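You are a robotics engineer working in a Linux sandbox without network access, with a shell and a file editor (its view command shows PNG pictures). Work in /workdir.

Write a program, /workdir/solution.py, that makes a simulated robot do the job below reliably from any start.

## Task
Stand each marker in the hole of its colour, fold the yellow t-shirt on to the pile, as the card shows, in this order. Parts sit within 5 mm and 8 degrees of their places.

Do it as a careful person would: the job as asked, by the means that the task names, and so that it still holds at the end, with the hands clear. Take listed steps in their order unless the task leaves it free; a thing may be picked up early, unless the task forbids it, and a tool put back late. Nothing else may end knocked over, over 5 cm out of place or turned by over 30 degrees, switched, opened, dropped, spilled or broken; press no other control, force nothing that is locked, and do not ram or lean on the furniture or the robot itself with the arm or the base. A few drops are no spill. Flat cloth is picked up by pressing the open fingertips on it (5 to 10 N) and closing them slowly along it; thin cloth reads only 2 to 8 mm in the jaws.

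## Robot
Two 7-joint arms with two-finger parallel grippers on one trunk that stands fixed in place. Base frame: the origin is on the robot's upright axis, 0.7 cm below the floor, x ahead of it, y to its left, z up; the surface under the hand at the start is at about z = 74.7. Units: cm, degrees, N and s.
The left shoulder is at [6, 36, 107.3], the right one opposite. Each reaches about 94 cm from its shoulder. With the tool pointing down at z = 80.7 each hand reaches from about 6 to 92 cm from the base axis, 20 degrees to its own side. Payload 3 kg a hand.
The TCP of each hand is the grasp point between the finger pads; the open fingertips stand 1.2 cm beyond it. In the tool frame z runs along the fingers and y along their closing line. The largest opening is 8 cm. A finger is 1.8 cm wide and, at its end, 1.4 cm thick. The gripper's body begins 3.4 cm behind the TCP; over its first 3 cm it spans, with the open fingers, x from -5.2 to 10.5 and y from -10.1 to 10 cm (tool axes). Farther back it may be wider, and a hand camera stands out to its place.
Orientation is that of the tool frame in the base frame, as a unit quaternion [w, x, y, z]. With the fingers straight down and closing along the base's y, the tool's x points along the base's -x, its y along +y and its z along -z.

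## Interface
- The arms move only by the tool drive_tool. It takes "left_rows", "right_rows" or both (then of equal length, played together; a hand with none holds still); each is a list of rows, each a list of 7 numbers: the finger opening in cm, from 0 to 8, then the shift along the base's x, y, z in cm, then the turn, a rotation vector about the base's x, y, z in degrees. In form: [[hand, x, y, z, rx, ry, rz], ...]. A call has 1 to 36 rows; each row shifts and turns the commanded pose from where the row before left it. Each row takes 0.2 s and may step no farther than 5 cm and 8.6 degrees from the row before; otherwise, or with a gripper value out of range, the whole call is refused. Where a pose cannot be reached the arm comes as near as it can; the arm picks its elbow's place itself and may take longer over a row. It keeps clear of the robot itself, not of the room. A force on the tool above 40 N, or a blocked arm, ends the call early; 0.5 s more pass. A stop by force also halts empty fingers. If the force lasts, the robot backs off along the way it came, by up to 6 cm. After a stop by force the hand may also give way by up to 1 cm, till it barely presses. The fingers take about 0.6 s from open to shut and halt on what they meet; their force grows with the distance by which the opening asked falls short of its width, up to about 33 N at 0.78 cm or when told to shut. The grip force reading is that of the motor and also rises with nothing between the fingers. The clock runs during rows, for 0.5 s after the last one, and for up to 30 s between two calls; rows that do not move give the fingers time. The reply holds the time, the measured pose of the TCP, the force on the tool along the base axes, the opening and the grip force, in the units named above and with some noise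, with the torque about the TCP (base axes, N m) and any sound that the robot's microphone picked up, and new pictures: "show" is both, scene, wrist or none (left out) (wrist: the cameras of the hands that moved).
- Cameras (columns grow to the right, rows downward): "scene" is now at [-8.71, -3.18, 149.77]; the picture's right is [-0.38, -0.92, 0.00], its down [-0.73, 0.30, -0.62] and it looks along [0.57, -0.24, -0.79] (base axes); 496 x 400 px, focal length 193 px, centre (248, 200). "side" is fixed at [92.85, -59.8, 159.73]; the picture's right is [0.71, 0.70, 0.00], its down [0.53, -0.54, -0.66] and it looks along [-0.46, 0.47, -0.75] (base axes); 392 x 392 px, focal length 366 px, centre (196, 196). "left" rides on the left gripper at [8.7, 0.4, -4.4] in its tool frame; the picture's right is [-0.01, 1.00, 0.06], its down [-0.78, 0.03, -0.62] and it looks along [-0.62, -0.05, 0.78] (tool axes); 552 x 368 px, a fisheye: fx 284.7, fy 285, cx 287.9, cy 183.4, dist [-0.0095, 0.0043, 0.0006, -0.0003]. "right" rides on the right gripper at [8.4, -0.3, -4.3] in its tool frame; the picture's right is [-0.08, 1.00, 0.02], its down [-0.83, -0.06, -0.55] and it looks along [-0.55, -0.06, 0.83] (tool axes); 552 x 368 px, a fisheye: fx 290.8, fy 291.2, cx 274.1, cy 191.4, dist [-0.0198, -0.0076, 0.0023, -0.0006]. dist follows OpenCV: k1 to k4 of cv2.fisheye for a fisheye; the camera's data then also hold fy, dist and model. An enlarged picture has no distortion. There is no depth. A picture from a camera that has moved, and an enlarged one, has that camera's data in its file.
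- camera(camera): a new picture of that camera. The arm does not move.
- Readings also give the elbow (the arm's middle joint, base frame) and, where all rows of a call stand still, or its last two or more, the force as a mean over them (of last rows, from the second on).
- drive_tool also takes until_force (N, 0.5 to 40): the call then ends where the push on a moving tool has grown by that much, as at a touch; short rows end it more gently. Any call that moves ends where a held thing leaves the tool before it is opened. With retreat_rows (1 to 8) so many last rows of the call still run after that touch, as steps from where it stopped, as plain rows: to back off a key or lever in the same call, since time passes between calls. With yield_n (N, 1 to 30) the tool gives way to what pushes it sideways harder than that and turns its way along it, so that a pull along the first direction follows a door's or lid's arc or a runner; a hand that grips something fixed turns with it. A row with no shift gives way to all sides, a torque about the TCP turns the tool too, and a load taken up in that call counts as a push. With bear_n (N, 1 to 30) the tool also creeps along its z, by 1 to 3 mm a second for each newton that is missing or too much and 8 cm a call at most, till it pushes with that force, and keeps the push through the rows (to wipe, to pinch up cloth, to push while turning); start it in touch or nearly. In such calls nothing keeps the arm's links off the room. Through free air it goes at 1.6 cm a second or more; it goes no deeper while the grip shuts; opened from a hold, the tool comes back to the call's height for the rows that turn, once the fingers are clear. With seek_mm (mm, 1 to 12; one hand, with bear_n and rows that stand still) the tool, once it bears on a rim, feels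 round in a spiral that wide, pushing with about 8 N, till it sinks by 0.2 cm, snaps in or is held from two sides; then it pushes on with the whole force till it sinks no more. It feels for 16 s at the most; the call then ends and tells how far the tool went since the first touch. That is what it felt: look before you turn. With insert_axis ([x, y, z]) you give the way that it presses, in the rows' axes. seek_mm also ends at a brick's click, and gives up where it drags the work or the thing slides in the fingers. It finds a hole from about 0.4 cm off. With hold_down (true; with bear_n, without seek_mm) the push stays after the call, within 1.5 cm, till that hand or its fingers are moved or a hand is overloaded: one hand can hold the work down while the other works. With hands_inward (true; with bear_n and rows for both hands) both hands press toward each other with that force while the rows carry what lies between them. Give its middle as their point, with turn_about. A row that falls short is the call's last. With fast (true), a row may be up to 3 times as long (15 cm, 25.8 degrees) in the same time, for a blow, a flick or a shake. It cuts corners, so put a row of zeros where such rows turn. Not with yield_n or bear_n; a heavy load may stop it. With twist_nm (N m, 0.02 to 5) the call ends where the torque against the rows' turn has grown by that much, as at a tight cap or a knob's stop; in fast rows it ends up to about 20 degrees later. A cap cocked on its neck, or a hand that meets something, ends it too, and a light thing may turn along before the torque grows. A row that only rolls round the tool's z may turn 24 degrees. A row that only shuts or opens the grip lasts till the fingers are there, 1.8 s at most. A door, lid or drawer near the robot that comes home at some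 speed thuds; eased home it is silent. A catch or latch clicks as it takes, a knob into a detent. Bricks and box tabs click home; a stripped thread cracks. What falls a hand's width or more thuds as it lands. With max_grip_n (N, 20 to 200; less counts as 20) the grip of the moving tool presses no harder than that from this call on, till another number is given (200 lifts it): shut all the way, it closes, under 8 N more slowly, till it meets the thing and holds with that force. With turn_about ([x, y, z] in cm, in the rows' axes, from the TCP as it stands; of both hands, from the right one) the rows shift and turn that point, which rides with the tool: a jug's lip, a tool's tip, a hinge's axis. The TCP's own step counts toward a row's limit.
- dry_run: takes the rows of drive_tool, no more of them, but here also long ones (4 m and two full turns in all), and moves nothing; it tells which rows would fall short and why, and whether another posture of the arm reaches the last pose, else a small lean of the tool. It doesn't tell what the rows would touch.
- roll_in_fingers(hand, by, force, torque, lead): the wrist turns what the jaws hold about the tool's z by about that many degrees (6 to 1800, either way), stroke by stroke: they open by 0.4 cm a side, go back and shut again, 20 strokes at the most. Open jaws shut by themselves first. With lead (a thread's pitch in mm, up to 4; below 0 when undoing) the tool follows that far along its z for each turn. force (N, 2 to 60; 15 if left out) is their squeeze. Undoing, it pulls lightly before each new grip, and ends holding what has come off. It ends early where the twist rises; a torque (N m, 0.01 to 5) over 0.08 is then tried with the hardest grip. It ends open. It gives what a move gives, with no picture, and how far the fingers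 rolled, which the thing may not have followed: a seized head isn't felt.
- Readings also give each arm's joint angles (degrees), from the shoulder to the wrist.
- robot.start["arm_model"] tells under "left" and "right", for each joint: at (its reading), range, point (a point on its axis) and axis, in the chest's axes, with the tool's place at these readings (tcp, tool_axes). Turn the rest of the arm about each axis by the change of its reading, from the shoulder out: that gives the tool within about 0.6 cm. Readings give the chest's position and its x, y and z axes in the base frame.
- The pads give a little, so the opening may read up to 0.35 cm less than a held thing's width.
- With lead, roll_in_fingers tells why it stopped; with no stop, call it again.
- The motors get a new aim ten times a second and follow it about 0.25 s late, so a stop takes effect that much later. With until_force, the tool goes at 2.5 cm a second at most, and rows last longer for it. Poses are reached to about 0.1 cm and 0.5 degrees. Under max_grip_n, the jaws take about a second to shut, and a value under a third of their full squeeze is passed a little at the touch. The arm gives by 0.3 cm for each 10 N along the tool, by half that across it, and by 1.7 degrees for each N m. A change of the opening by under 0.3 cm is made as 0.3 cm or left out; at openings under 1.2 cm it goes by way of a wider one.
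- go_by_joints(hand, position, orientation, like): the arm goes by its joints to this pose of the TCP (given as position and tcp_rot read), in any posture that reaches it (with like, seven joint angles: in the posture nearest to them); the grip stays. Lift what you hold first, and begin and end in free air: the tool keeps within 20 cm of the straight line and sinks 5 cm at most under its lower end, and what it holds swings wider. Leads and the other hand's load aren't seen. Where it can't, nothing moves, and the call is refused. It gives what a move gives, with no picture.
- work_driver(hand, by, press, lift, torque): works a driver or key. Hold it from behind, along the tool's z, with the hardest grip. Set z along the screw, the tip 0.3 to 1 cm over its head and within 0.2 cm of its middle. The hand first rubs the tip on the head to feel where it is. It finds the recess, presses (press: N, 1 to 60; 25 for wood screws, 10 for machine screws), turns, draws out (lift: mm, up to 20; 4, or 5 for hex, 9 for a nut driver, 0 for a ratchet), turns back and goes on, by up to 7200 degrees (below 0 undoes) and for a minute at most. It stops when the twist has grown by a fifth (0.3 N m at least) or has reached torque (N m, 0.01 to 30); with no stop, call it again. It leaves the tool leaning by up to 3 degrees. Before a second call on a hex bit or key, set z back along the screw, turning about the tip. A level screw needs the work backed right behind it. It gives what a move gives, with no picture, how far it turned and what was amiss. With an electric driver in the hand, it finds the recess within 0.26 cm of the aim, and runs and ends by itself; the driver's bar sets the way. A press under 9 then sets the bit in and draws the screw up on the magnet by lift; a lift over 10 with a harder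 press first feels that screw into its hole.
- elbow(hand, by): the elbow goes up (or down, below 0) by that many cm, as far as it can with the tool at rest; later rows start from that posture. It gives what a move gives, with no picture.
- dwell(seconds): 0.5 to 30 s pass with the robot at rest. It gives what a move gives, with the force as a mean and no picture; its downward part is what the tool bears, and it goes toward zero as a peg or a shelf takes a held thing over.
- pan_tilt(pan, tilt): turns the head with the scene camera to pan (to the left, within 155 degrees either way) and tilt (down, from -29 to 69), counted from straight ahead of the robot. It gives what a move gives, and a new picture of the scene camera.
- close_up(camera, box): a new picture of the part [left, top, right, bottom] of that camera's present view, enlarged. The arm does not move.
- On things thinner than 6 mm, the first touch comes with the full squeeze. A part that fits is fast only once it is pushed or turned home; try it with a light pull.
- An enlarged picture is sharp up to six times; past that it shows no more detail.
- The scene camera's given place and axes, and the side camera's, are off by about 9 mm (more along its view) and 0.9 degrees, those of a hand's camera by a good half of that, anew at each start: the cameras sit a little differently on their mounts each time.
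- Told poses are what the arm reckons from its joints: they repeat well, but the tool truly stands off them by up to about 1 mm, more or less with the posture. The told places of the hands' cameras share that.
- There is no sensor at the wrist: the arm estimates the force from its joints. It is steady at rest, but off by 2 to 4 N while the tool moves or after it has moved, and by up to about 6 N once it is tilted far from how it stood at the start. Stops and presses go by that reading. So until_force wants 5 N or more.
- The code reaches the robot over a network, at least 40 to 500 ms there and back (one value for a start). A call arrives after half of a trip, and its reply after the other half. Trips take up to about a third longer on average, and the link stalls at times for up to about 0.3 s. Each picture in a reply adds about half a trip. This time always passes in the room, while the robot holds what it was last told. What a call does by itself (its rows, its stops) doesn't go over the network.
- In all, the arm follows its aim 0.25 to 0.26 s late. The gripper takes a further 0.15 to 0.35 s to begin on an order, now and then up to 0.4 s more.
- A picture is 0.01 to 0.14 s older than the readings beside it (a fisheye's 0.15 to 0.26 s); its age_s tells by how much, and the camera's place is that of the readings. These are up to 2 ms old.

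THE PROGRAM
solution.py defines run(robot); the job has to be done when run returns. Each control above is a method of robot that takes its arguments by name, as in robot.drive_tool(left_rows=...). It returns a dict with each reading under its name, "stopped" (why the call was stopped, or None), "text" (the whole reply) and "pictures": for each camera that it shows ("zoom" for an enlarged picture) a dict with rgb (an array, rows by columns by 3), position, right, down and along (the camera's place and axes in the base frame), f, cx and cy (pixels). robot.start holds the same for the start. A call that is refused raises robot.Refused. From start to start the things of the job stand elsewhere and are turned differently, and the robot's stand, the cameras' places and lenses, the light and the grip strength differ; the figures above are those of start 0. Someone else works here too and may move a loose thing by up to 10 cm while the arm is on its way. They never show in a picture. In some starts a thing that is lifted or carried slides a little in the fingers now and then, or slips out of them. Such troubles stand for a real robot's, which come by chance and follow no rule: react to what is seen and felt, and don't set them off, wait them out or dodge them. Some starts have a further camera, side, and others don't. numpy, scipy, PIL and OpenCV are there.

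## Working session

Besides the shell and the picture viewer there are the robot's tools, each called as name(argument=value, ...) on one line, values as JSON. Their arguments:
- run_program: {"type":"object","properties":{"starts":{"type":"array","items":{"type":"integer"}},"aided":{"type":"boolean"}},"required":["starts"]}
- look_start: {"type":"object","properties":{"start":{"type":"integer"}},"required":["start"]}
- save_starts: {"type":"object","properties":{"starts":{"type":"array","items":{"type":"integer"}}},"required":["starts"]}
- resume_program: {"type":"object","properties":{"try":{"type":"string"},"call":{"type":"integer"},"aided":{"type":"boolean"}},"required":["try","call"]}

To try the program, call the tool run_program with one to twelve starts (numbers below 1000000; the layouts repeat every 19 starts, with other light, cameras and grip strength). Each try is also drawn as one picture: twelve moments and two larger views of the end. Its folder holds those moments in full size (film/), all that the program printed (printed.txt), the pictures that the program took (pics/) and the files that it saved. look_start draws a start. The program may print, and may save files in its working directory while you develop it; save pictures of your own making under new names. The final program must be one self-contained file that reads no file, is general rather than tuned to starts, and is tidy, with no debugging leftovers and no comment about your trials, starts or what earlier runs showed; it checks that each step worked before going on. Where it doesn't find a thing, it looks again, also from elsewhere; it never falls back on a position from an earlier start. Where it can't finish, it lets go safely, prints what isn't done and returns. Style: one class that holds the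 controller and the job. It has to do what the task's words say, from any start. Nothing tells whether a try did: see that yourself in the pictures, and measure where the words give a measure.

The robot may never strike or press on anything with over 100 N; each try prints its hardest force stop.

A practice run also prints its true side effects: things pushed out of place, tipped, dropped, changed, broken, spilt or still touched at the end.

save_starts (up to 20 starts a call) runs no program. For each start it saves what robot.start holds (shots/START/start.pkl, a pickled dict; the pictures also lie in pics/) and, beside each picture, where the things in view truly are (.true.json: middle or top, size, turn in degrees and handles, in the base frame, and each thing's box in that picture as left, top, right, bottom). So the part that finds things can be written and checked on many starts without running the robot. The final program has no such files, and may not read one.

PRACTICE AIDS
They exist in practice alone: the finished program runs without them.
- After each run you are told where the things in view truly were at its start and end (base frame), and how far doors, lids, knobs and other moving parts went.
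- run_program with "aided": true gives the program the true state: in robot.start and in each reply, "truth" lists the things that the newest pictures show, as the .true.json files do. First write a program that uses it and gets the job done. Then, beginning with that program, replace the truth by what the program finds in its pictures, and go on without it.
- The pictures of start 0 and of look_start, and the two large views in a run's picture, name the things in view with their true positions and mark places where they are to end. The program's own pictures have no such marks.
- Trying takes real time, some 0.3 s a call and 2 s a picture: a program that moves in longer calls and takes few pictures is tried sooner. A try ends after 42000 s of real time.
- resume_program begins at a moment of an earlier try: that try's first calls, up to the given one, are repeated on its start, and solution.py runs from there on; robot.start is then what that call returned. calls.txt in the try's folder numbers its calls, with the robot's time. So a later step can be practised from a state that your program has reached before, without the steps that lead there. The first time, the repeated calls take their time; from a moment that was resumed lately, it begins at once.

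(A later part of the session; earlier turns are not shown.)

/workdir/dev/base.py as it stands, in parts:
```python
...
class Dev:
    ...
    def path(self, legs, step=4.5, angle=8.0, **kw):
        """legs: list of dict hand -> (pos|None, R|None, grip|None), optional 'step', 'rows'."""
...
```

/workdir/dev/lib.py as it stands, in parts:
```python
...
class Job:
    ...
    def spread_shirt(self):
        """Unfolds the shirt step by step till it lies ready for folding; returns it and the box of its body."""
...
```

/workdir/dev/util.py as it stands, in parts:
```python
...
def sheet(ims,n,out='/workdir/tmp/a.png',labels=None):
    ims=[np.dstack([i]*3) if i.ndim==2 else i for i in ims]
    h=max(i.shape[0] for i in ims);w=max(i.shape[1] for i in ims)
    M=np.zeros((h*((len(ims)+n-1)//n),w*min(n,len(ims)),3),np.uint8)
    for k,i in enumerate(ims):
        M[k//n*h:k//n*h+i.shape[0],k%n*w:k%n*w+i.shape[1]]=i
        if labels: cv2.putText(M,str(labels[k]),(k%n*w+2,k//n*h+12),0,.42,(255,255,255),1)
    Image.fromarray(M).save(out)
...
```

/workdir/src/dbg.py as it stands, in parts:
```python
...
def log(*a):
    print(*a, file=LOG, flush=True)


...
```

View /workdir/tmp/a.png

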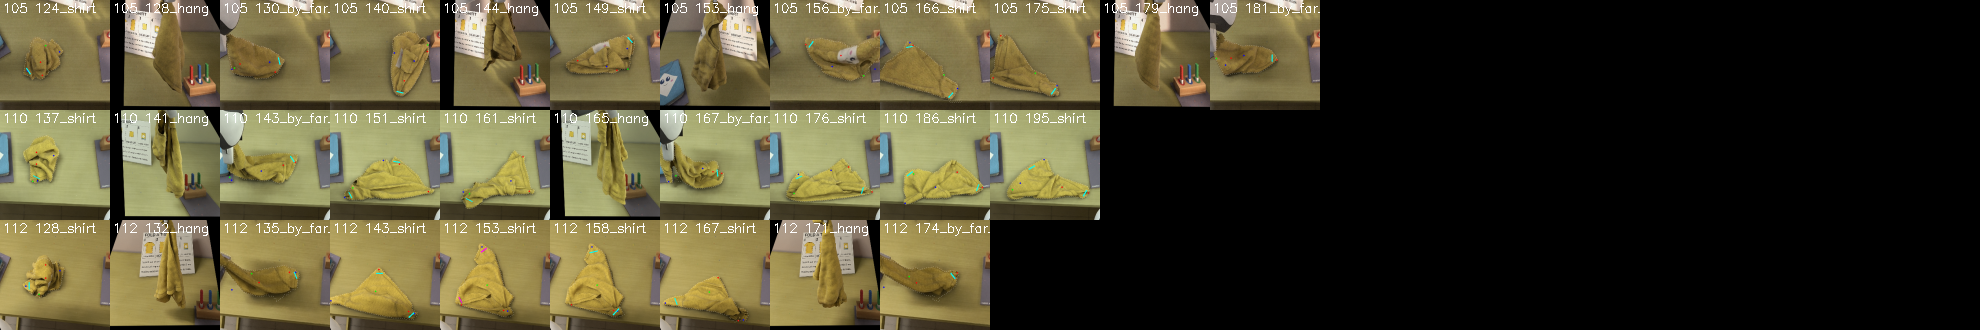

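```bash
cd /workdir; cat vs.py; python3 - <<'E'
import sys; sys.path.insert(0,'/workdir/dev')
from util import *
ims=[];L=[]
for r in ('105','110','112'):
    for f in sorted(glob.glob(f'runs/033_start{r}/v*spread_shirt.png'))[1:]:
        im=np.array(Image.open(f).convert('RGB')); c=im.shape[1]//2; im=im[30:380,c-190:c+190]
        im=np.clip(im*(190/np.percentile(im,92)),0,255).astype(np.uint8)
        ims.append(im); L.append(r+' '+f.split('/v')[-1][:3])
sheet(ims,5,labels=L)
E
for r in 105 110 112; do echo == $r; grep -E "^(fit|seen spread_shirt|pinch|hanging|PUT)" runs/033_start$r/log.txt | cut -c1-110; done
```

```text
import sys,glob
sys.path.insert(0,'/workdir/dev')
from util import *
# vs.py scale ncol pattern...
sc=float(sys.argv[1]); n=int(sys.argv[2]); fs=sys.argv[3:]
def get(f):
    im=np.array(Image.open(f).convert('RGB'))
    if im.shape[0]==380 and 'top' not in f: c=im.shape[1]//2; im=im[45:345,c-150:c+150]
    elif im.shape[1]==380: im=cv2.resize(im,None,fx=300/380,fy=300/380,interpolation=cv2.INTER_AREA)
    return cv2.resize(im,None,fx=sc,fy=sc,interpolation=cv2.INTER_AREA if sc<1 else cv2.INTER_CUBIC)
sheet([get(f) for f in fs],n,labels=[f.split('/')[1].split('_',1)[1].replace('start','s')+' '+f.split('/')[-1][1:-4].replace('spread_','').replace('fold_','') for f in fs])
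== 105
seen spread_shirt 339 False {'name': 'yellow t-shirt', 'centre': [44.8, -1.6, 76.6], 'corners': [[34.7, 3.5, 7
fit False [46.79 -0.78 45.83  0.87  2.79 98.91] 0.279
pinch True {'left': array([ 39.29,   5.53,  74.92, -57.9 ,   0.  ,   0.  ,   3.6 ])} [0.57]
hanging False False 52.2 34.0 [27.82 42.92 39.82  2.92]
pinch True {'right': array([ 44.78, -11.37,  74.92, 102.22,   0.  ,   0.  ,   3.6 ])} [0.22]
PUT_DOWN the t-shirt slipped out of the fingers
seen spread_shirt 530 True {'name': 'yellow t-shirt', 'centre': [44.4, -20.6, 74.9], 'corners': [[27.4, -20.7,
fit False [ 44.1  -20.96 -46.84   0.78   4.55 102.1 ] 0.484
pinch True {'left': array([ 27.75, -17.19,  74.92, -14.25,   0.  ,   0.  ,   3.6 ])} [0.64]
hanging False False 32.0 34.0 [25.02  8.32 16.12 38.42]
seen spread_shirt 525 True {'name': 'yellow t-shirt', 'centre': [46.0, -8.3, 75.2], 'corners': [[38.6, 10.2, 7
fit False [ 47.36  -9.81 169.01   0.89   7.68  99.83] 0.44
pinch True {'right': array([ 56.29, -22.72,  74.92, 132.67,   0.  ,   0.  ,   3.6 ])} [0.48]
hanging False False 52.0 50.2 [37.72 49.42 40.02  6.62]
pinch True {'left': array([  53.85,   -1.42,   74.92, -125.16,    0.  ,    0.  ,    3.6 ])} [0.64]
seen spread_shirt 739 False {'name': 'yellow t-shirt', 'centre': [37.2, 1.1, 74.1], 'corners': [[23.7, -17.7, 
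fit False [ 37.64   0.35  34.25   0.88   4.31 101.21] 0.577
fit True [ 29.42   3.14 -64.93   0.97 229.47   0.03] 0.898
pinch True {'left': array([  52.45,    4.9 ,   74.92, -168.68,    0.  ,    0.  ,    3.4 ]), 'right': array([ 2
seen spread_shirt 618 False {'name': 'yellow t-shirt', 'centre': [37.5, 4.1, 74.5], 'corners': [[25.6, -16.0, 
fit False [ 40.15   3.96  89.2    0.88   7.49 101.63] 0.513
fit True [ 45.37  -0.86 -90.37   0.93  44.64   0.44] 0.794
pinch True {'left': array([  28.35,  -13.61,   74.92, -125.22,    0.  ,    0.  ,    3.6 ])} [0.4]
hanging False False 52.4 34.0 [32.22 46.92 38.42  2.62]
pinch True {'right': array([ 46.33, -12.93,  74.92,  88.84,   0.  ,   0.  ,   3.6 ])} [0.26]
== 110
seen spread_shirt 352 False {'name': 'yellow t-shirt', 'centre': [54.1, -8.5, 75.7], 'corners': [[42.8, -12.5,
fit False [ 57.32  -6.08 -25.13   0.87   3.66  99.63] 0.292
pinch True {'left': array([ 45.83,  -5.1 ,  74.58, -25.26,   0.  ,   0.  ,   3.6 ])} [0.36]
hanging False False 43.0 32.0 [43.98 33.88  1.98 29.98]
pinch True {'right': array([ 55.69, -24.83,  74.58, 123.43,   0.  ,   0.  ,   3.6 ])} [0.39]
seen spread_shirt 699 False {'name': 'yellow t-shirt', 'centre': [41.1, -13.5, 74.1], 'corners': [[33.7, 5.1, 
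fit False [ 42.31 -15.38 -39.98   0.89   4.63 101.21] 0.568
fit True [ 34.66 -17.34  50.94   0.95 132.09   0.44] 0.898
pinch True {'left': array([ 36.08,   3.61,  74.58, -61.01,   0.  ,   0.  ,   3.4 ]), 'right': array([ 54.23, -
seen spread_shirt 534 False {'name': 'yellow t-shirt', 'centre': [40.1, -15.7, 74.5], 'corners': [[29.1, 0.6, 
fit False [ 42.09 -16.85 -91.54   0.88   2.92  99.66] 0.449
pinch True {'left': array([ 33.4 ,  -1.13,  74.58, -26.41,   0.  ,   0.  ,   3.6 ])} [0.49]
hanging False False 46.2 32.0 [41.98 37.48 16.08 25.78]
pinch True {'right': array([ 48.1 , -16.6 ,  74.58,  97.35,   0.  ,   0.  ,   3.6 ])} [0.29]
seen spread_shirt 655 False {'name': 'yellow t-shirt', 'centre': [40.6, -15.4, 74.2], 'corners': [[35.1, 6.1, 
fit False [ 40.91 -15.43 118.46   0.9    3.05 100.25] 0.525
fit True [ 33.66 -17.33 -84.27   0.98 269.85   0.08] 0.883
pinch True {'left': array([  45.74,   -1.07,   74.58, -155.83,    0.  ,    0.  ,    3.4 ]), 'right': array([ 3
seen spread_shirt 656 False {'name': 'yellow t-shirt', 'centre': [41.0, -17.2, 74.2], 'corners': [[31.3, 1.5, 
fit False [ 40.2  -17.71 123.54   0.9    7.31  97.63] 0.546
fit True [ 35.31 -19.76 -85.25   0.97 272.13   0.8 ] 0.871
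pinch True {'left': array([  47.72,   -1.58,   74.58, -142.26,    0.  ,    0.  ,    3.4 ]), 'right': array([ 4
seen spread_shirt 576 False {'name': 'yellow t-shirt', 'centre': [40.9, -14.3, 74.3], 'corners': [[34.1, 4.6, 
fit False [ 42.58 -16.04  44.16   0.9    9.84  99.89] 0.474
fit True [ 33.85 -16.13 -32.07   0.91 216.33   0.01] 0.784
pinch True {'left': array([  51.04,   -8.08,   74.58, -147.1 ,    0.  ,    0.  ,    3.4 ]), 'right': array([ 3
== 112
seen spread_shirt 300 False {'name': 'yellow t-shirt', 'centre': [53.7, 24.0, 76.4], 'corners': [[44.4, 29.4, 
fit False [ 55.61  25.13 -70.71   0.9    3.1   99.34] 0.244
pinch True {'left': array([ 50.17,  32.53,  74.8 , -87.61,   0.  ,   0.  ,   3.6 ])} [0.53]
hanging False False 43.6 61.8 [45.5 30.   0.9 44.1]
pinch True {'right': array([ 55.94,   7.19,  74.8 , 112.05,   0.  ,   0.  ,   3.6 ])} [0.62]
seen spread_shirt 672 False {'name': 'yellow t-shirt', 'centre': [41.2, 22.1, 74.3], 'corners': [[32.1, 3.4, 7
fit False [ 42.71  22.02 -53.89   0.86   4.63 100.67] 0.549
fit True [ 35.68  23.2  -61.25   0.93 227.07   1.32] 0.852
pinch True {'left': array([57.02, 21.41, 74.8 , -0.13,  0.  ,  0.  ,  3.4 ]), 'right': array([34.2 ,  4.01, 74
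seen spread_shirt 713 False {'name': 'yellow t-shirt', 'centre': [48.0, 20.7, 74.3], 'corners': [[33.9, 8.6, 7
fit False [ 49.54  22.2   63.43   0.86   1.48 101.73] 0.604
fit True [ 53.43  17.09 -30.67   0.96 323.54   3.58] 0.824
pinch False {'left': array([ 42.44,  37.26,  74.8 , -60.05,   0.  ,   0.  ,   3.4 ]), 'right': array([ 69.61, 
seen spread_shirt 714 False {'name': 'yellow t-shirt', 'centre': [48.0, 20.7, 74.3], 'corners': [[33.9, 8.6, 7
fit False [ 50.49  21.33 159.69   0.88  12.98 101.32] 0.612
fit True [ 52.95  17.31 -32.8    0.96 326.76   4.16] 0.817
pinch True {'left': array([  68.68,   24.65,   74.8 , -166.07,    0.  ,    0.  ,    4.4 ]), 'right': array([36
seen spread_shirt 508 False {'name': 'yellow t-shirt', 'centre': [40.3, 19.9, 74.7], 'corners': [[31.1, 1.9, 7
fit False [ 42.18  21.67 -52.49   0.89   3.9  100.3 ] 0.411
pinch True {'left': array([ 41.78,  39.65,  74.8 , -70.74,   0.  ,   0.  ,   3.6 ])} [0.7]
hanging False False 42.8 61.8 [45.2 29.1  1.1 41.2]
pinch True {'right': array([ 55.6 ,   8.58,  74.8 , 127.52,   0.  ,   0.  ,   3.6 ])} [0.62]
```

View /workdir/tmp/a.png

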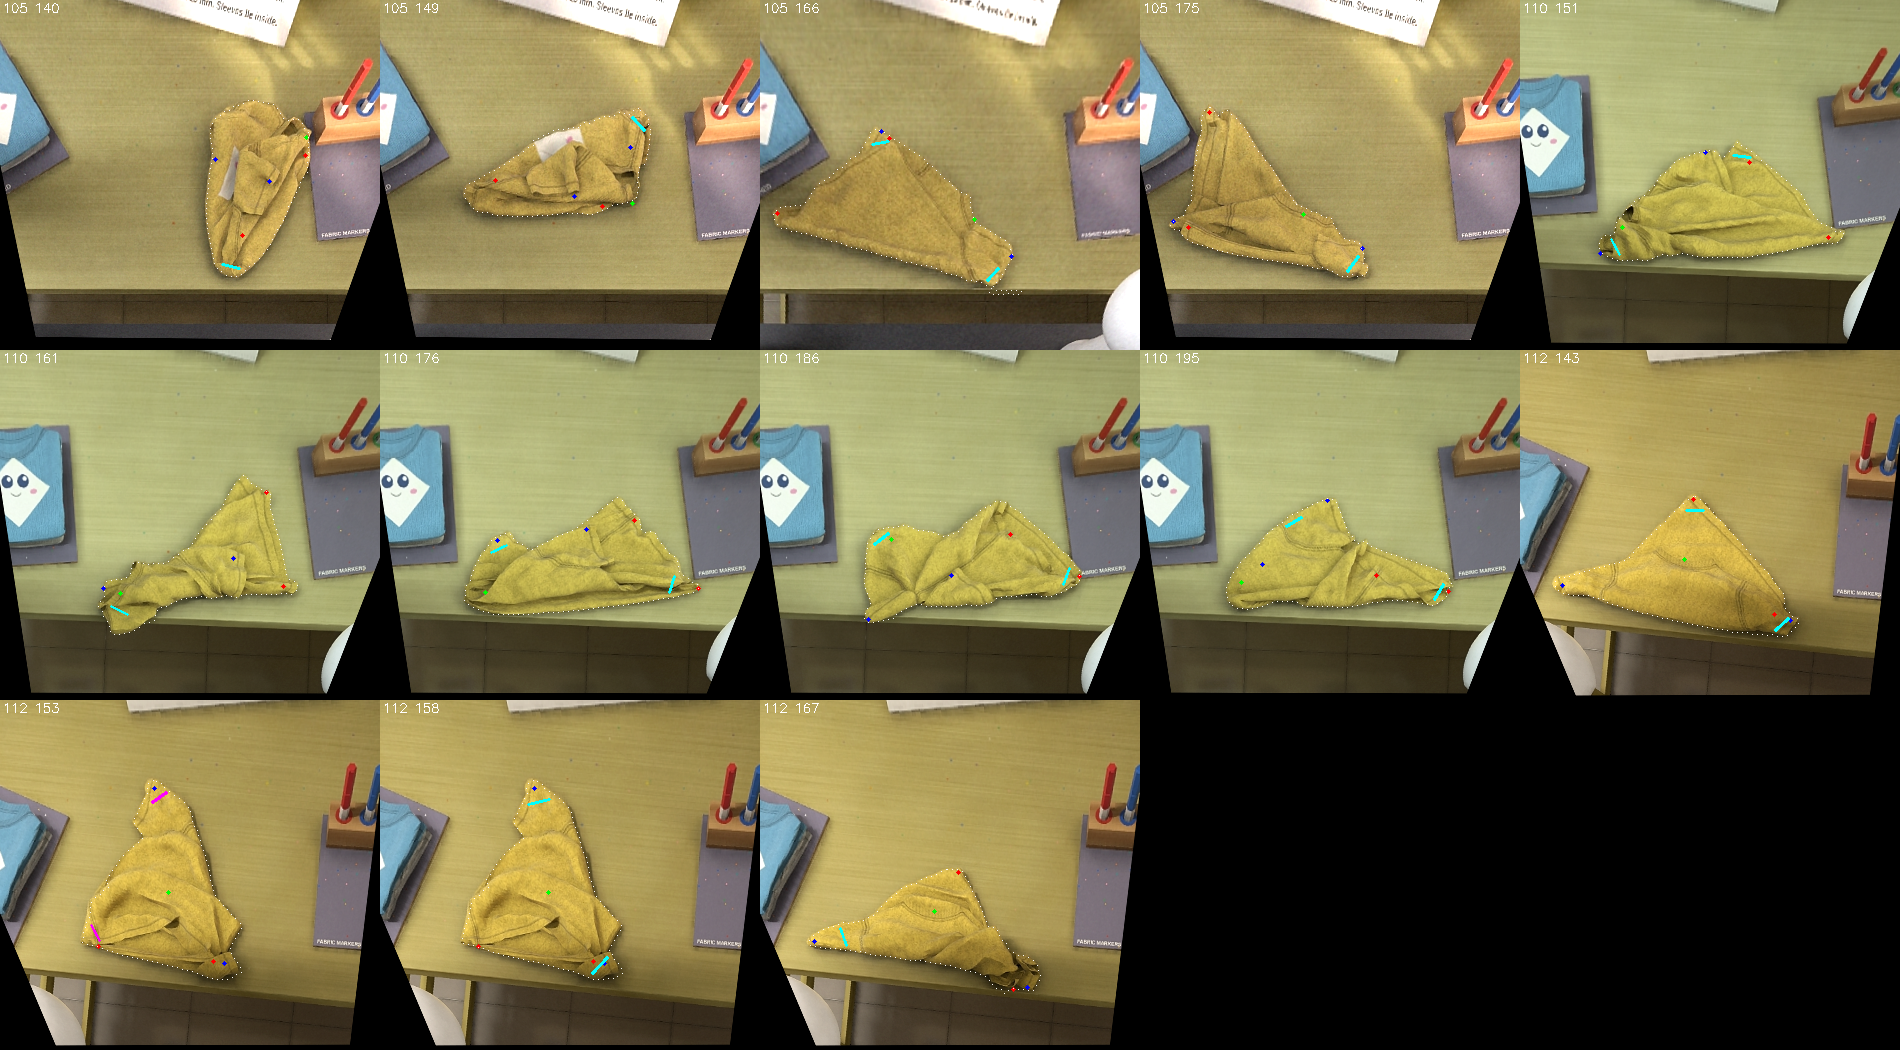

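```bash
cd /workdir; cat > dev/seq.py <<'E'
import sys,glob,re
for d in sys.argv[1:]:
    out=[];cur=None;real=0
    for l in open(d+'/log.txt'):
        if l[0]=='#':
            real=int(re.search(r'real=(\d+)',l).group(1))
            m=re.search(r'spread_by_(far_ends|sleeves|hem)',l)
            if m and cur is not None and not cur[1]: cur[1]={'f':'E','s':'S','h':'H'}[m.group(1)[0]]
            if 'fold_side' in l and cur is not None and not cur[1]: cur[1]='FOLD@%d'%real
            if 'trail_down' in l and cur is not None and 't' not in cur[2]: cur[2]+='t'
        elif l.startswith('seen spread_shirt'):
            cur=[l.split()[2],'','']; out.append(cur)
        elif l.startswith('pinch False') and cur: cur[2]+='x'
        elif l.startswith('PUT_DOWN') and cur: cur[2]+='!'
        elif l.startswith('seen spread_by_hem') and cur: cur[2]+='f'
    print(d.split('/')[-1].replace('start',''),' '.join(f'{a}:{b}{c}' for a,b,c in out))
E
python3 dev/seq.py runs/029_* runs/030_* runs/031_* runs/033_*
```

```text
029_57 310:E 600:E 987:Hfx
029_58 276:E 495:E 471:E
029_59 344:E 804:E 949:H 1276:FOLD@1622xxx
029_60 357:E 565:E 964:Hf 1414:FOLD@1854xxxx
029_61 310:E 368:E 339:E 646:E
029_62 287:E 331:E 340:E
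029_63 364:E 852:E 885:Hx 891:H 1277:FOLD@1666
029_64 355:E 457:E 395:E
029_65 
029_66 336:E 530:E
029_67 337:E 789:E 991:Hff
029_68 318:E 658:E 416:E
030_69 334:E 733:H 1308:FOLD@1145!
030_70 339:E 695:H 865:S 1019:H 1423:FOLD@1714!
030_71 308:E 772:Hx 778:Hx 772:Hx 779:Hx 766:Et!
030_72 352:Et 540:E 973:S 1094:Hx 1090:Hf! 1390:FOLD@2188!
030_73 328:Et 447:E 819:x 819:x 819:x 819:x 819:E!
030_74 321:E 599:E 669:E!
030_75 322:E 999:H! 417:E!
030_76 309:E 1016:S 1156:Hx 1133:Hx 1128:Hx 1116:Hx 1104:S 1074:Hf 1289:FOLD@2310!
030_77 270:Et 548:E 861:x 862:Hx 847:Hf 1307:E!
030_78 347:E 881:S 911:Hx 910:H 1387:FOLD@1793!
030_79 363:E 919:Hf 1426:E!
030_80 310:Et 543:S 846:H 1337:E! 300:Et!
031_82 365:E 915:S 1072:H 1389:FOLD@2270!!!!!
031_84 280:Et 334:E 1033:Hf 1403:FOLD@2799xt!
031_85 330:E 997:Hf 1419:FOLD@2148xxt!
031_87 318:E 845:S 1055:H 1424:FOLD@2063t!
031_88 330:E 527:E 848:H 1398:FOLD@2817t!
031_90 300:E 761:S 937:H 1430:FOLD@2411t!
031_91 348:E 689:S 616:E 675:S 1053:S
031_92 321:Et 614:S 676:S 886:H 1273:FOLD@2933t!
031_93 320:E 1049:Hf 1490:FOLD@2008!!!!!
031_96 286:Et 635:S 1243:x 1241:x 1240:x 1239:x 1241:x 1240:x 1241:x 1241:x 1239:x 1239:x 1239:x 1241:x 1239:x 1240:x 1241:x 1240:x 1241:x 1241:x 1242:x 1242:x 1242:x 1239:x! 1238:x 1240:x 1240:x 1240:x 1240:x 1239:x 1240:x 1240:x 1241:x 1240:x 1242:x 1243:x 1244:x 1238:x 1242:x 1239:x 1239:x 1240:x 1240:x 1240:x 1239:x 1241:x 1241:x 1240:x! 1239:x 1239:x 1239:x 1239:x 1240:x 1240:x 1240:x 1242:x 1240:x 1244:x 1240:x 1241:x 1240:x 1239:x 1239:x 1239:x 1240:x 1240:x 1240:x 1239:E
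031_98 358:E 906:Hf 1345:FOLD@2319! 735:S
031_99 309:Et 527:E 1003:S 1162:H 1404:FOLD@2354t!
033_100 294:Et 648:H 1170:S 1066:H 1453:FOLD@2435x
033_101 
033_105 339:E! 530:Et 525:E 739:S 618:E
033_107 332:E 928:x 920:H 1378:FOLD@2244
033_108 341:E 659:S 984:H 1464:FOLD@2486
033_110 352:E 699:S 534:E 655:S 656:S 576:S
033_111 331:Et! 301:Et 459:E 886:S 1014:H 1340:FOLD@2945
033_112 300:E 672:S 713:x 714:S 508:E
033_113 321:E 977:Hf 1470:FOLD@2566xx
033_114 312:E 1155:Hf 1474:FOLD@2197
033_116 346:E 704:S 999:H 1428:FOLD@2772
033_45 355:Et 542:E 957:S 1142:Hf 1447:FOLD@2938
```

```bash
cd /workdir/dev; RES=.15 python3 vq.py ../runs/033_start{45,100,107,108,111,113,114,116}; grep -E "^(edges|FLAWS|above square|pile )" ../runs/033_start{107,108,114}/log.txt | cut -c1-420
```

```text
../runs/033_start107/log.txt:pile namespace(middle=array([58.32, 20.89]), angle=14.03624439239502, length=21.595373153686523, width=18.131961822509766, rims={-1: np.float64(13.099999999999998), 1: np.float64(12.899999999999999)}) middle [ 51.8 -14.3]
../runs/033_start107/log.txt:pile namespace(middle=array([58.75, 19.87]), angle=12.804258346557617, length=21.658586502075195, width=18.020456314086914, rims={-1: np.float64(13.099999999999998), 1: np.float64(12.899999999999999)}) middle [ 51.8 -14.7]
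../runs/033_start107/log.txt:above square_up 328 True {'name': 'yellow t-shirt', 'centre': [57.8, 20.0, 80.0], 'corners': [[46.9, 25.0, 80.0], [51.3, 10.1, 79.8], [70.8, 15.8, 78.9], [66.4, 30.6, 79.5]], 'top_z': 82.5, 'own_corners': [[64.9, 25.2, 79.5], [63.9, 10.3, 81.4], [59.7, 28.0, 79.7], [57.9, 18.9, 80.0]], 'lies_open': 0.25, 'neck': [68.4, 23.2, 78.9]}
../runs/033_start107/log.txt:edges [[0.2, -1.0, -3.7], [0.0, -0.9, -6.2], [-0.5, -0.7, -5.0], [2.0, -1.2, 2.4]]
../runs/033_start107/log.txt:above square_up 325 True {'name': 'yellow t-shirt', 'centre': [57.8, 20.0, 80.0], 'corners': [[46.9, 25.0, 80.0], [51.3, 10.1, 79.9], [70.7, 15.8, 78.8], [66.4, 30.7, 79.4]], 'top_z': 82.5, 'own_corners': [[64.9, 25.3, 79.5], [64.0, 10.8, 81.1], [59.7, 28.0, 79.7], [57.9, 18.9, 80.0]], 'lies_open': 0.25, 'neck': [68.4, 23.2, 78.9]}
../runs/033_start107/log.txt:edges [[0.0, -1.0, -3.7], [0.1, -0.8, -6.0], [-0.5, -0.7, -5.0], [1.3, -1.3, 2.0]]
../runs/033_start107/log.txt:above square_up 325 True {'name': 'yellow t-shirt', 'centre': [57.8, 20.0, 80.0], 'corners': [[46.9, 25.0, 80.0], [51.3, 10.1, 79.9], [70.7, 15.8, 78.8], [66.4, 30.7, 79.4]], 'top_z': 82.6, 'own_corners': [[64.9, 25.3, 79.5], [64.1, 11.1, 81.3], [59.7, 28.0, 79.7], [57.9, 18.9, 80.0]], 'lies_open': 0.25, 'neck': [68.4, 23.2, 78.9]}
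../runs/033_start107/log.txt:edges [[0.0, -1.0, -3.7], [0.1, -0.8, -5.8], [-0.5, -0.7, -5.0], [1.0, -1.3, 1.4]]
../runs/033_start107/log.txt:FLAWS ['the t-shirt has a part that sticks out']
../runs/033_start108/log.txt:pile namespace(middle=array([51.69, 38.55]), angle=26.56505012512207, length=22.002910614013672, width=18.514644622802734, rims={-1: np.float64(14.0), 1: np.float64(13.799999999999999)}) middle [50.2  -1.79]
../runs/033_start108/log.txt:pile namespace(middle=array([51.65, 38.57]), angle=26.56505012512207, length=21.94924545288086, width=18.46097755432129, rims={-1: np.float64(14.0), 1: np.float64(13.799999999999999)}) middle [50.2  -1.79]
../runs/033_start108/log.txt:pile namespace(middle=array([47.26, 32.89]), angle=26.565231323242188, length=21.94925880432129, width=18.514631271362305, rims={-1: np.float64(14.0), 1: np.float64(13.799999999999999)}) middle [51.4  -3.79]
../runs/033_start108/log.txt:above square_up 331 True {'name': 'yellow t-shirt', 'centre': [44.9, 32.7, 79.3], 'corners': [[33.3, 34.9, 79.6], [41.2, 21.6, 79.3], [58.1, 30.9, 78.7], [48.9, 45.0, 79.1]], 'top_z': 82.2, 'own_corners': [[52.2, 38.2, 78.9], [55.2, 33.1, 78.7], [45.0, 38.7, 79.1], [44.0, 34.3, 78.9]], 'lies_open': 0.24, 'neck': [54.2, 37.0, 78.1]}
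../runs/033_start108/log.txt:edges [[-1.5, -2.7, -3.8], [0.7, -0.0, -2.5], [1.2, 0.9, -1.2], [-1.4, -1.9, -8.9]]
../runs/033_start108/log.txt:FLAWS []
../runs/033_start114/log.txt:pile namespace(middle=array([45.63, 28.1 ]), angle=-18.434951782226534, length=22.047401428222656, width=18.36651039123535, rims={-1: np.float64(14.6), 1: np.float64(14.299999999999999)}) middle [51.4  -8.64]
../runs/033_start114/log.txt:pile namespace(middle=array([45.57, 27.46]), angle=-21.250511169433537, length=22.23763084411621, width=17.701875686645508, rims={-1: np.float64(14.7), 1: np.float64(14.2)}) middle [51.8  -9.44]
../runs/033_start114/log.txt:above square_up 355 True {'name': 'yellow t-shirt', 'centre': [44.3, 28.2, 80.8], 'corners': [[33.3, 24.2, 81.4], [50.4, 15.9, 78.6], [57.2, 30.4, 81.2], [38.0, 37.7, 81.6]], 'top_z': 83.4, 'own_corners': [[53.8, 28.1, 79.7], [50.2, 22.9, 79.9], [51.4, 30.7, 80.4], [45.1, 31.6, 80.9]], 'lies_open': 0.26, 'neck': [55.9, 23.8, 79.5]}
../runs/033_start114/log.txt:edges [[0.1, -0.4, 5.4], [0.7, -0.6, -4.7], [0.7, 0.2, -3.8], [-0.1, -0.6, 5.7]]
../runs/033_start114/log.txt:FLAWS []
```

View /workdir/tmp/a.png

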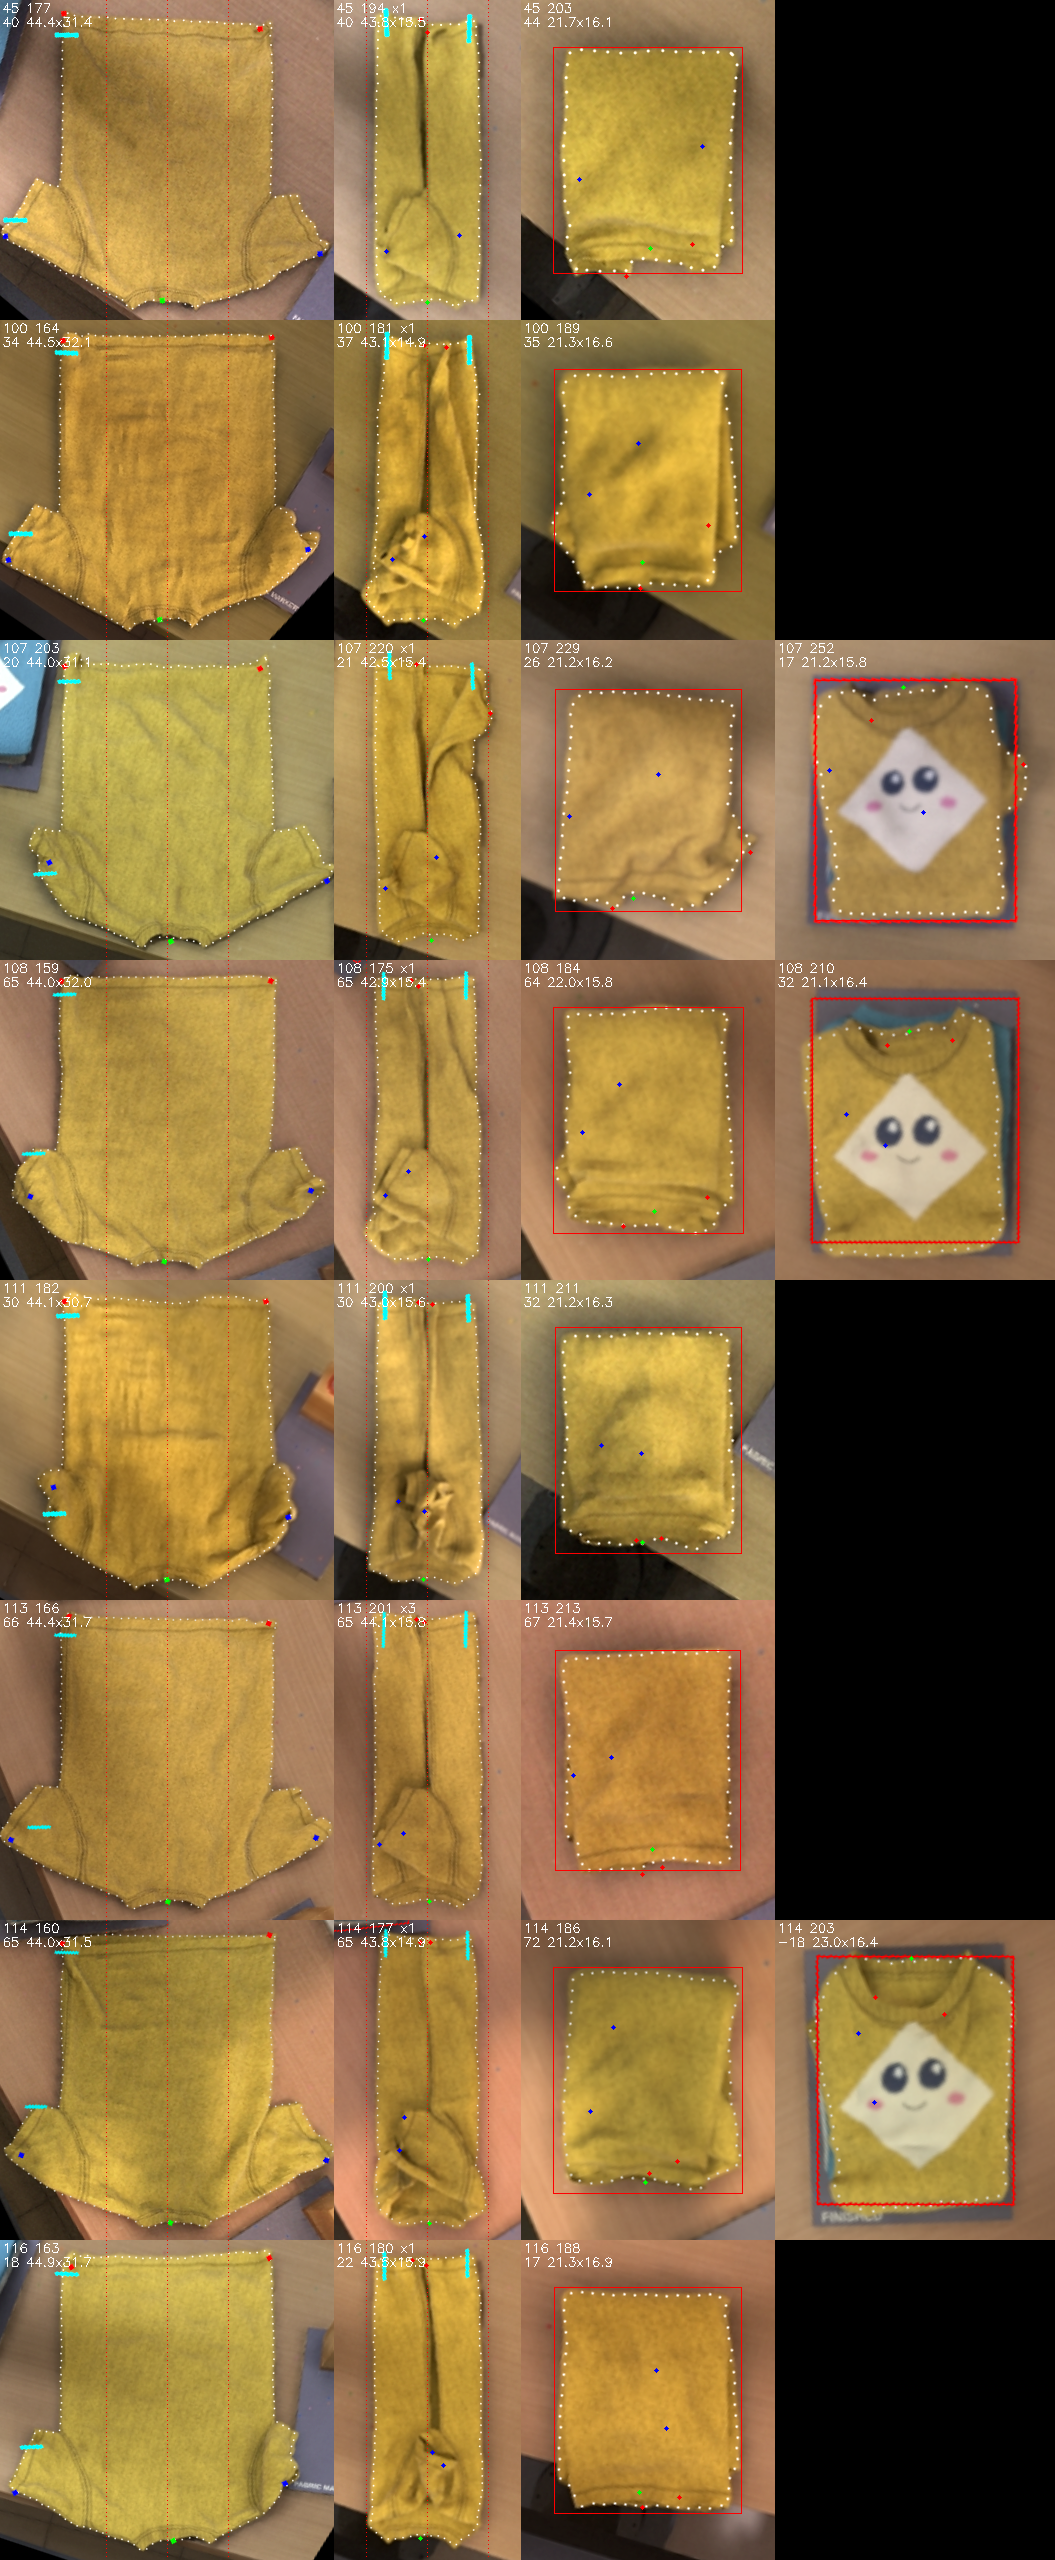

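```bash
cd /workdir; python3 vs.py 1.3 4 runs/033_start{45,100,107,108,111,113,114,116}/v*fold_sides.png; grep -n -E "fold_side|fold_over" runs/033_start107/log.txt | cut -c1-330 | sed -E 's/ q\[[^]]*\]//g' | tail -14; grep -E "^pinch" runs/033_start107/log.txt | tail -4
```

```text
226:#206 t=445.9 real=2244 drive_tool carry<fold_over<fold_side l[68.56, -2.21, 77.38] F[0.3, 0.6, -1.3] gap0.22 r[42.96, -16.07, 77.77] F[0.0, 0.1, 1.7] gap0.37 
227:#207 t=449.1 real=2265 drive_tool let_go<fold_over<fold_side l[69.61, -5.1, 93.52] F[0.0, -1.1, -0.2] gap3.5 r[44.07, -18.94, 93.54] F[-0.6, 0.0, 0.5] gap3.47 
231:seen fold_sides 1043 False {'name': 'yellow t-shirt', 'centre': [52.4, -14.7, 74.5], 'corners': [[30.6, -11.3, 74.4], [49.8, -37.6, 74.9], [76.6, -17.0, 76.1], [68.8, 4.2, 75.1]], 'top_z': 77.2, 'own_corners': [[71.3, -1.6, 75.4], [76.3, -17.2, 75.2], [49.8, -37.6, 74.9], [45.1, -15.0, 75.6]], 'lies_open': 0.71, 'neck': [33.
235:#213 t=481.4 real=2404 drive_tool carry<fold_over<fold_side l[62.9, -9.37, 77.08] F[0.6, -1.0, 0.1] gap0.31 r[40.43, -9.63, 78.46] F[-0.4, -1.5, -0.5] gap0.25 
236:#214 t=484.9 real=2426 drive_tool let_go<fold_over<fold_side l[61.93, -6.55, 93.31] F[-0.3, -1.5, -0.3] gap3.5 r[39.29, -6.8, 93.62] F[-0.9, -2.2, -1.2] gap3.47 
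248:#223 t=526.9 real=2720 drive_tool carry<fold_over<fold_hem_up l[33.0, -12.19, 77.72] F[1.0, -1.2, -0.5] gap0.31 r[38.81, -23.33, 77.8] F[0.3, -0.9, 0.2] gap0.22 
249:#224 t=529.9 real=2758 drive_tool let_go<fold_over<fold_hem_up l[30.13, -13.16, 93.32] F[0.2, -0.2, -1.0] gap3.5 r[35.92, -24.4, 93.34] F[-0.2, 0.1, 0.3] gap3.53 
pinch True {'left': array([  64.49,    9.11,   75.33, -159.79,    0.  ,    0.  ,    3.  ]), 'right': array([36.21,  2.47, 75.33, 20.21,  0.  ,  0.  ,  3.  ])} [0.22, 0.37]
pinch True {'left': array([  67.55,  -21.1 ,   75.59, -198.86,   24.  ,    0.  ,    3.  ]), 'right': array([ 51.06, -36.75,  75.43,  21.14,   0.  ,   0.  ,   3.  ])} [0.34, 0.25]
pinch True {'left': array([ 70.  ,   1.43,  75.52, -69.29, -14.71,   0.  ,   3.8 ]), 'right': array([ 72.95, -10.71,  75.52, 110.71, -14.71,   0.  ,   3.8 ])} [0.31, 0.25]
pinch True {'left': array([ 48.12,  -5.82,  75.82, -64.29, -14.84, -10.  ,   4.4 ]), 'right': array([ 53.5 , -16.99,  75.82, 115.71, -14.84,  10.  ,   4.4 ])} [0.71, 0.71]
```

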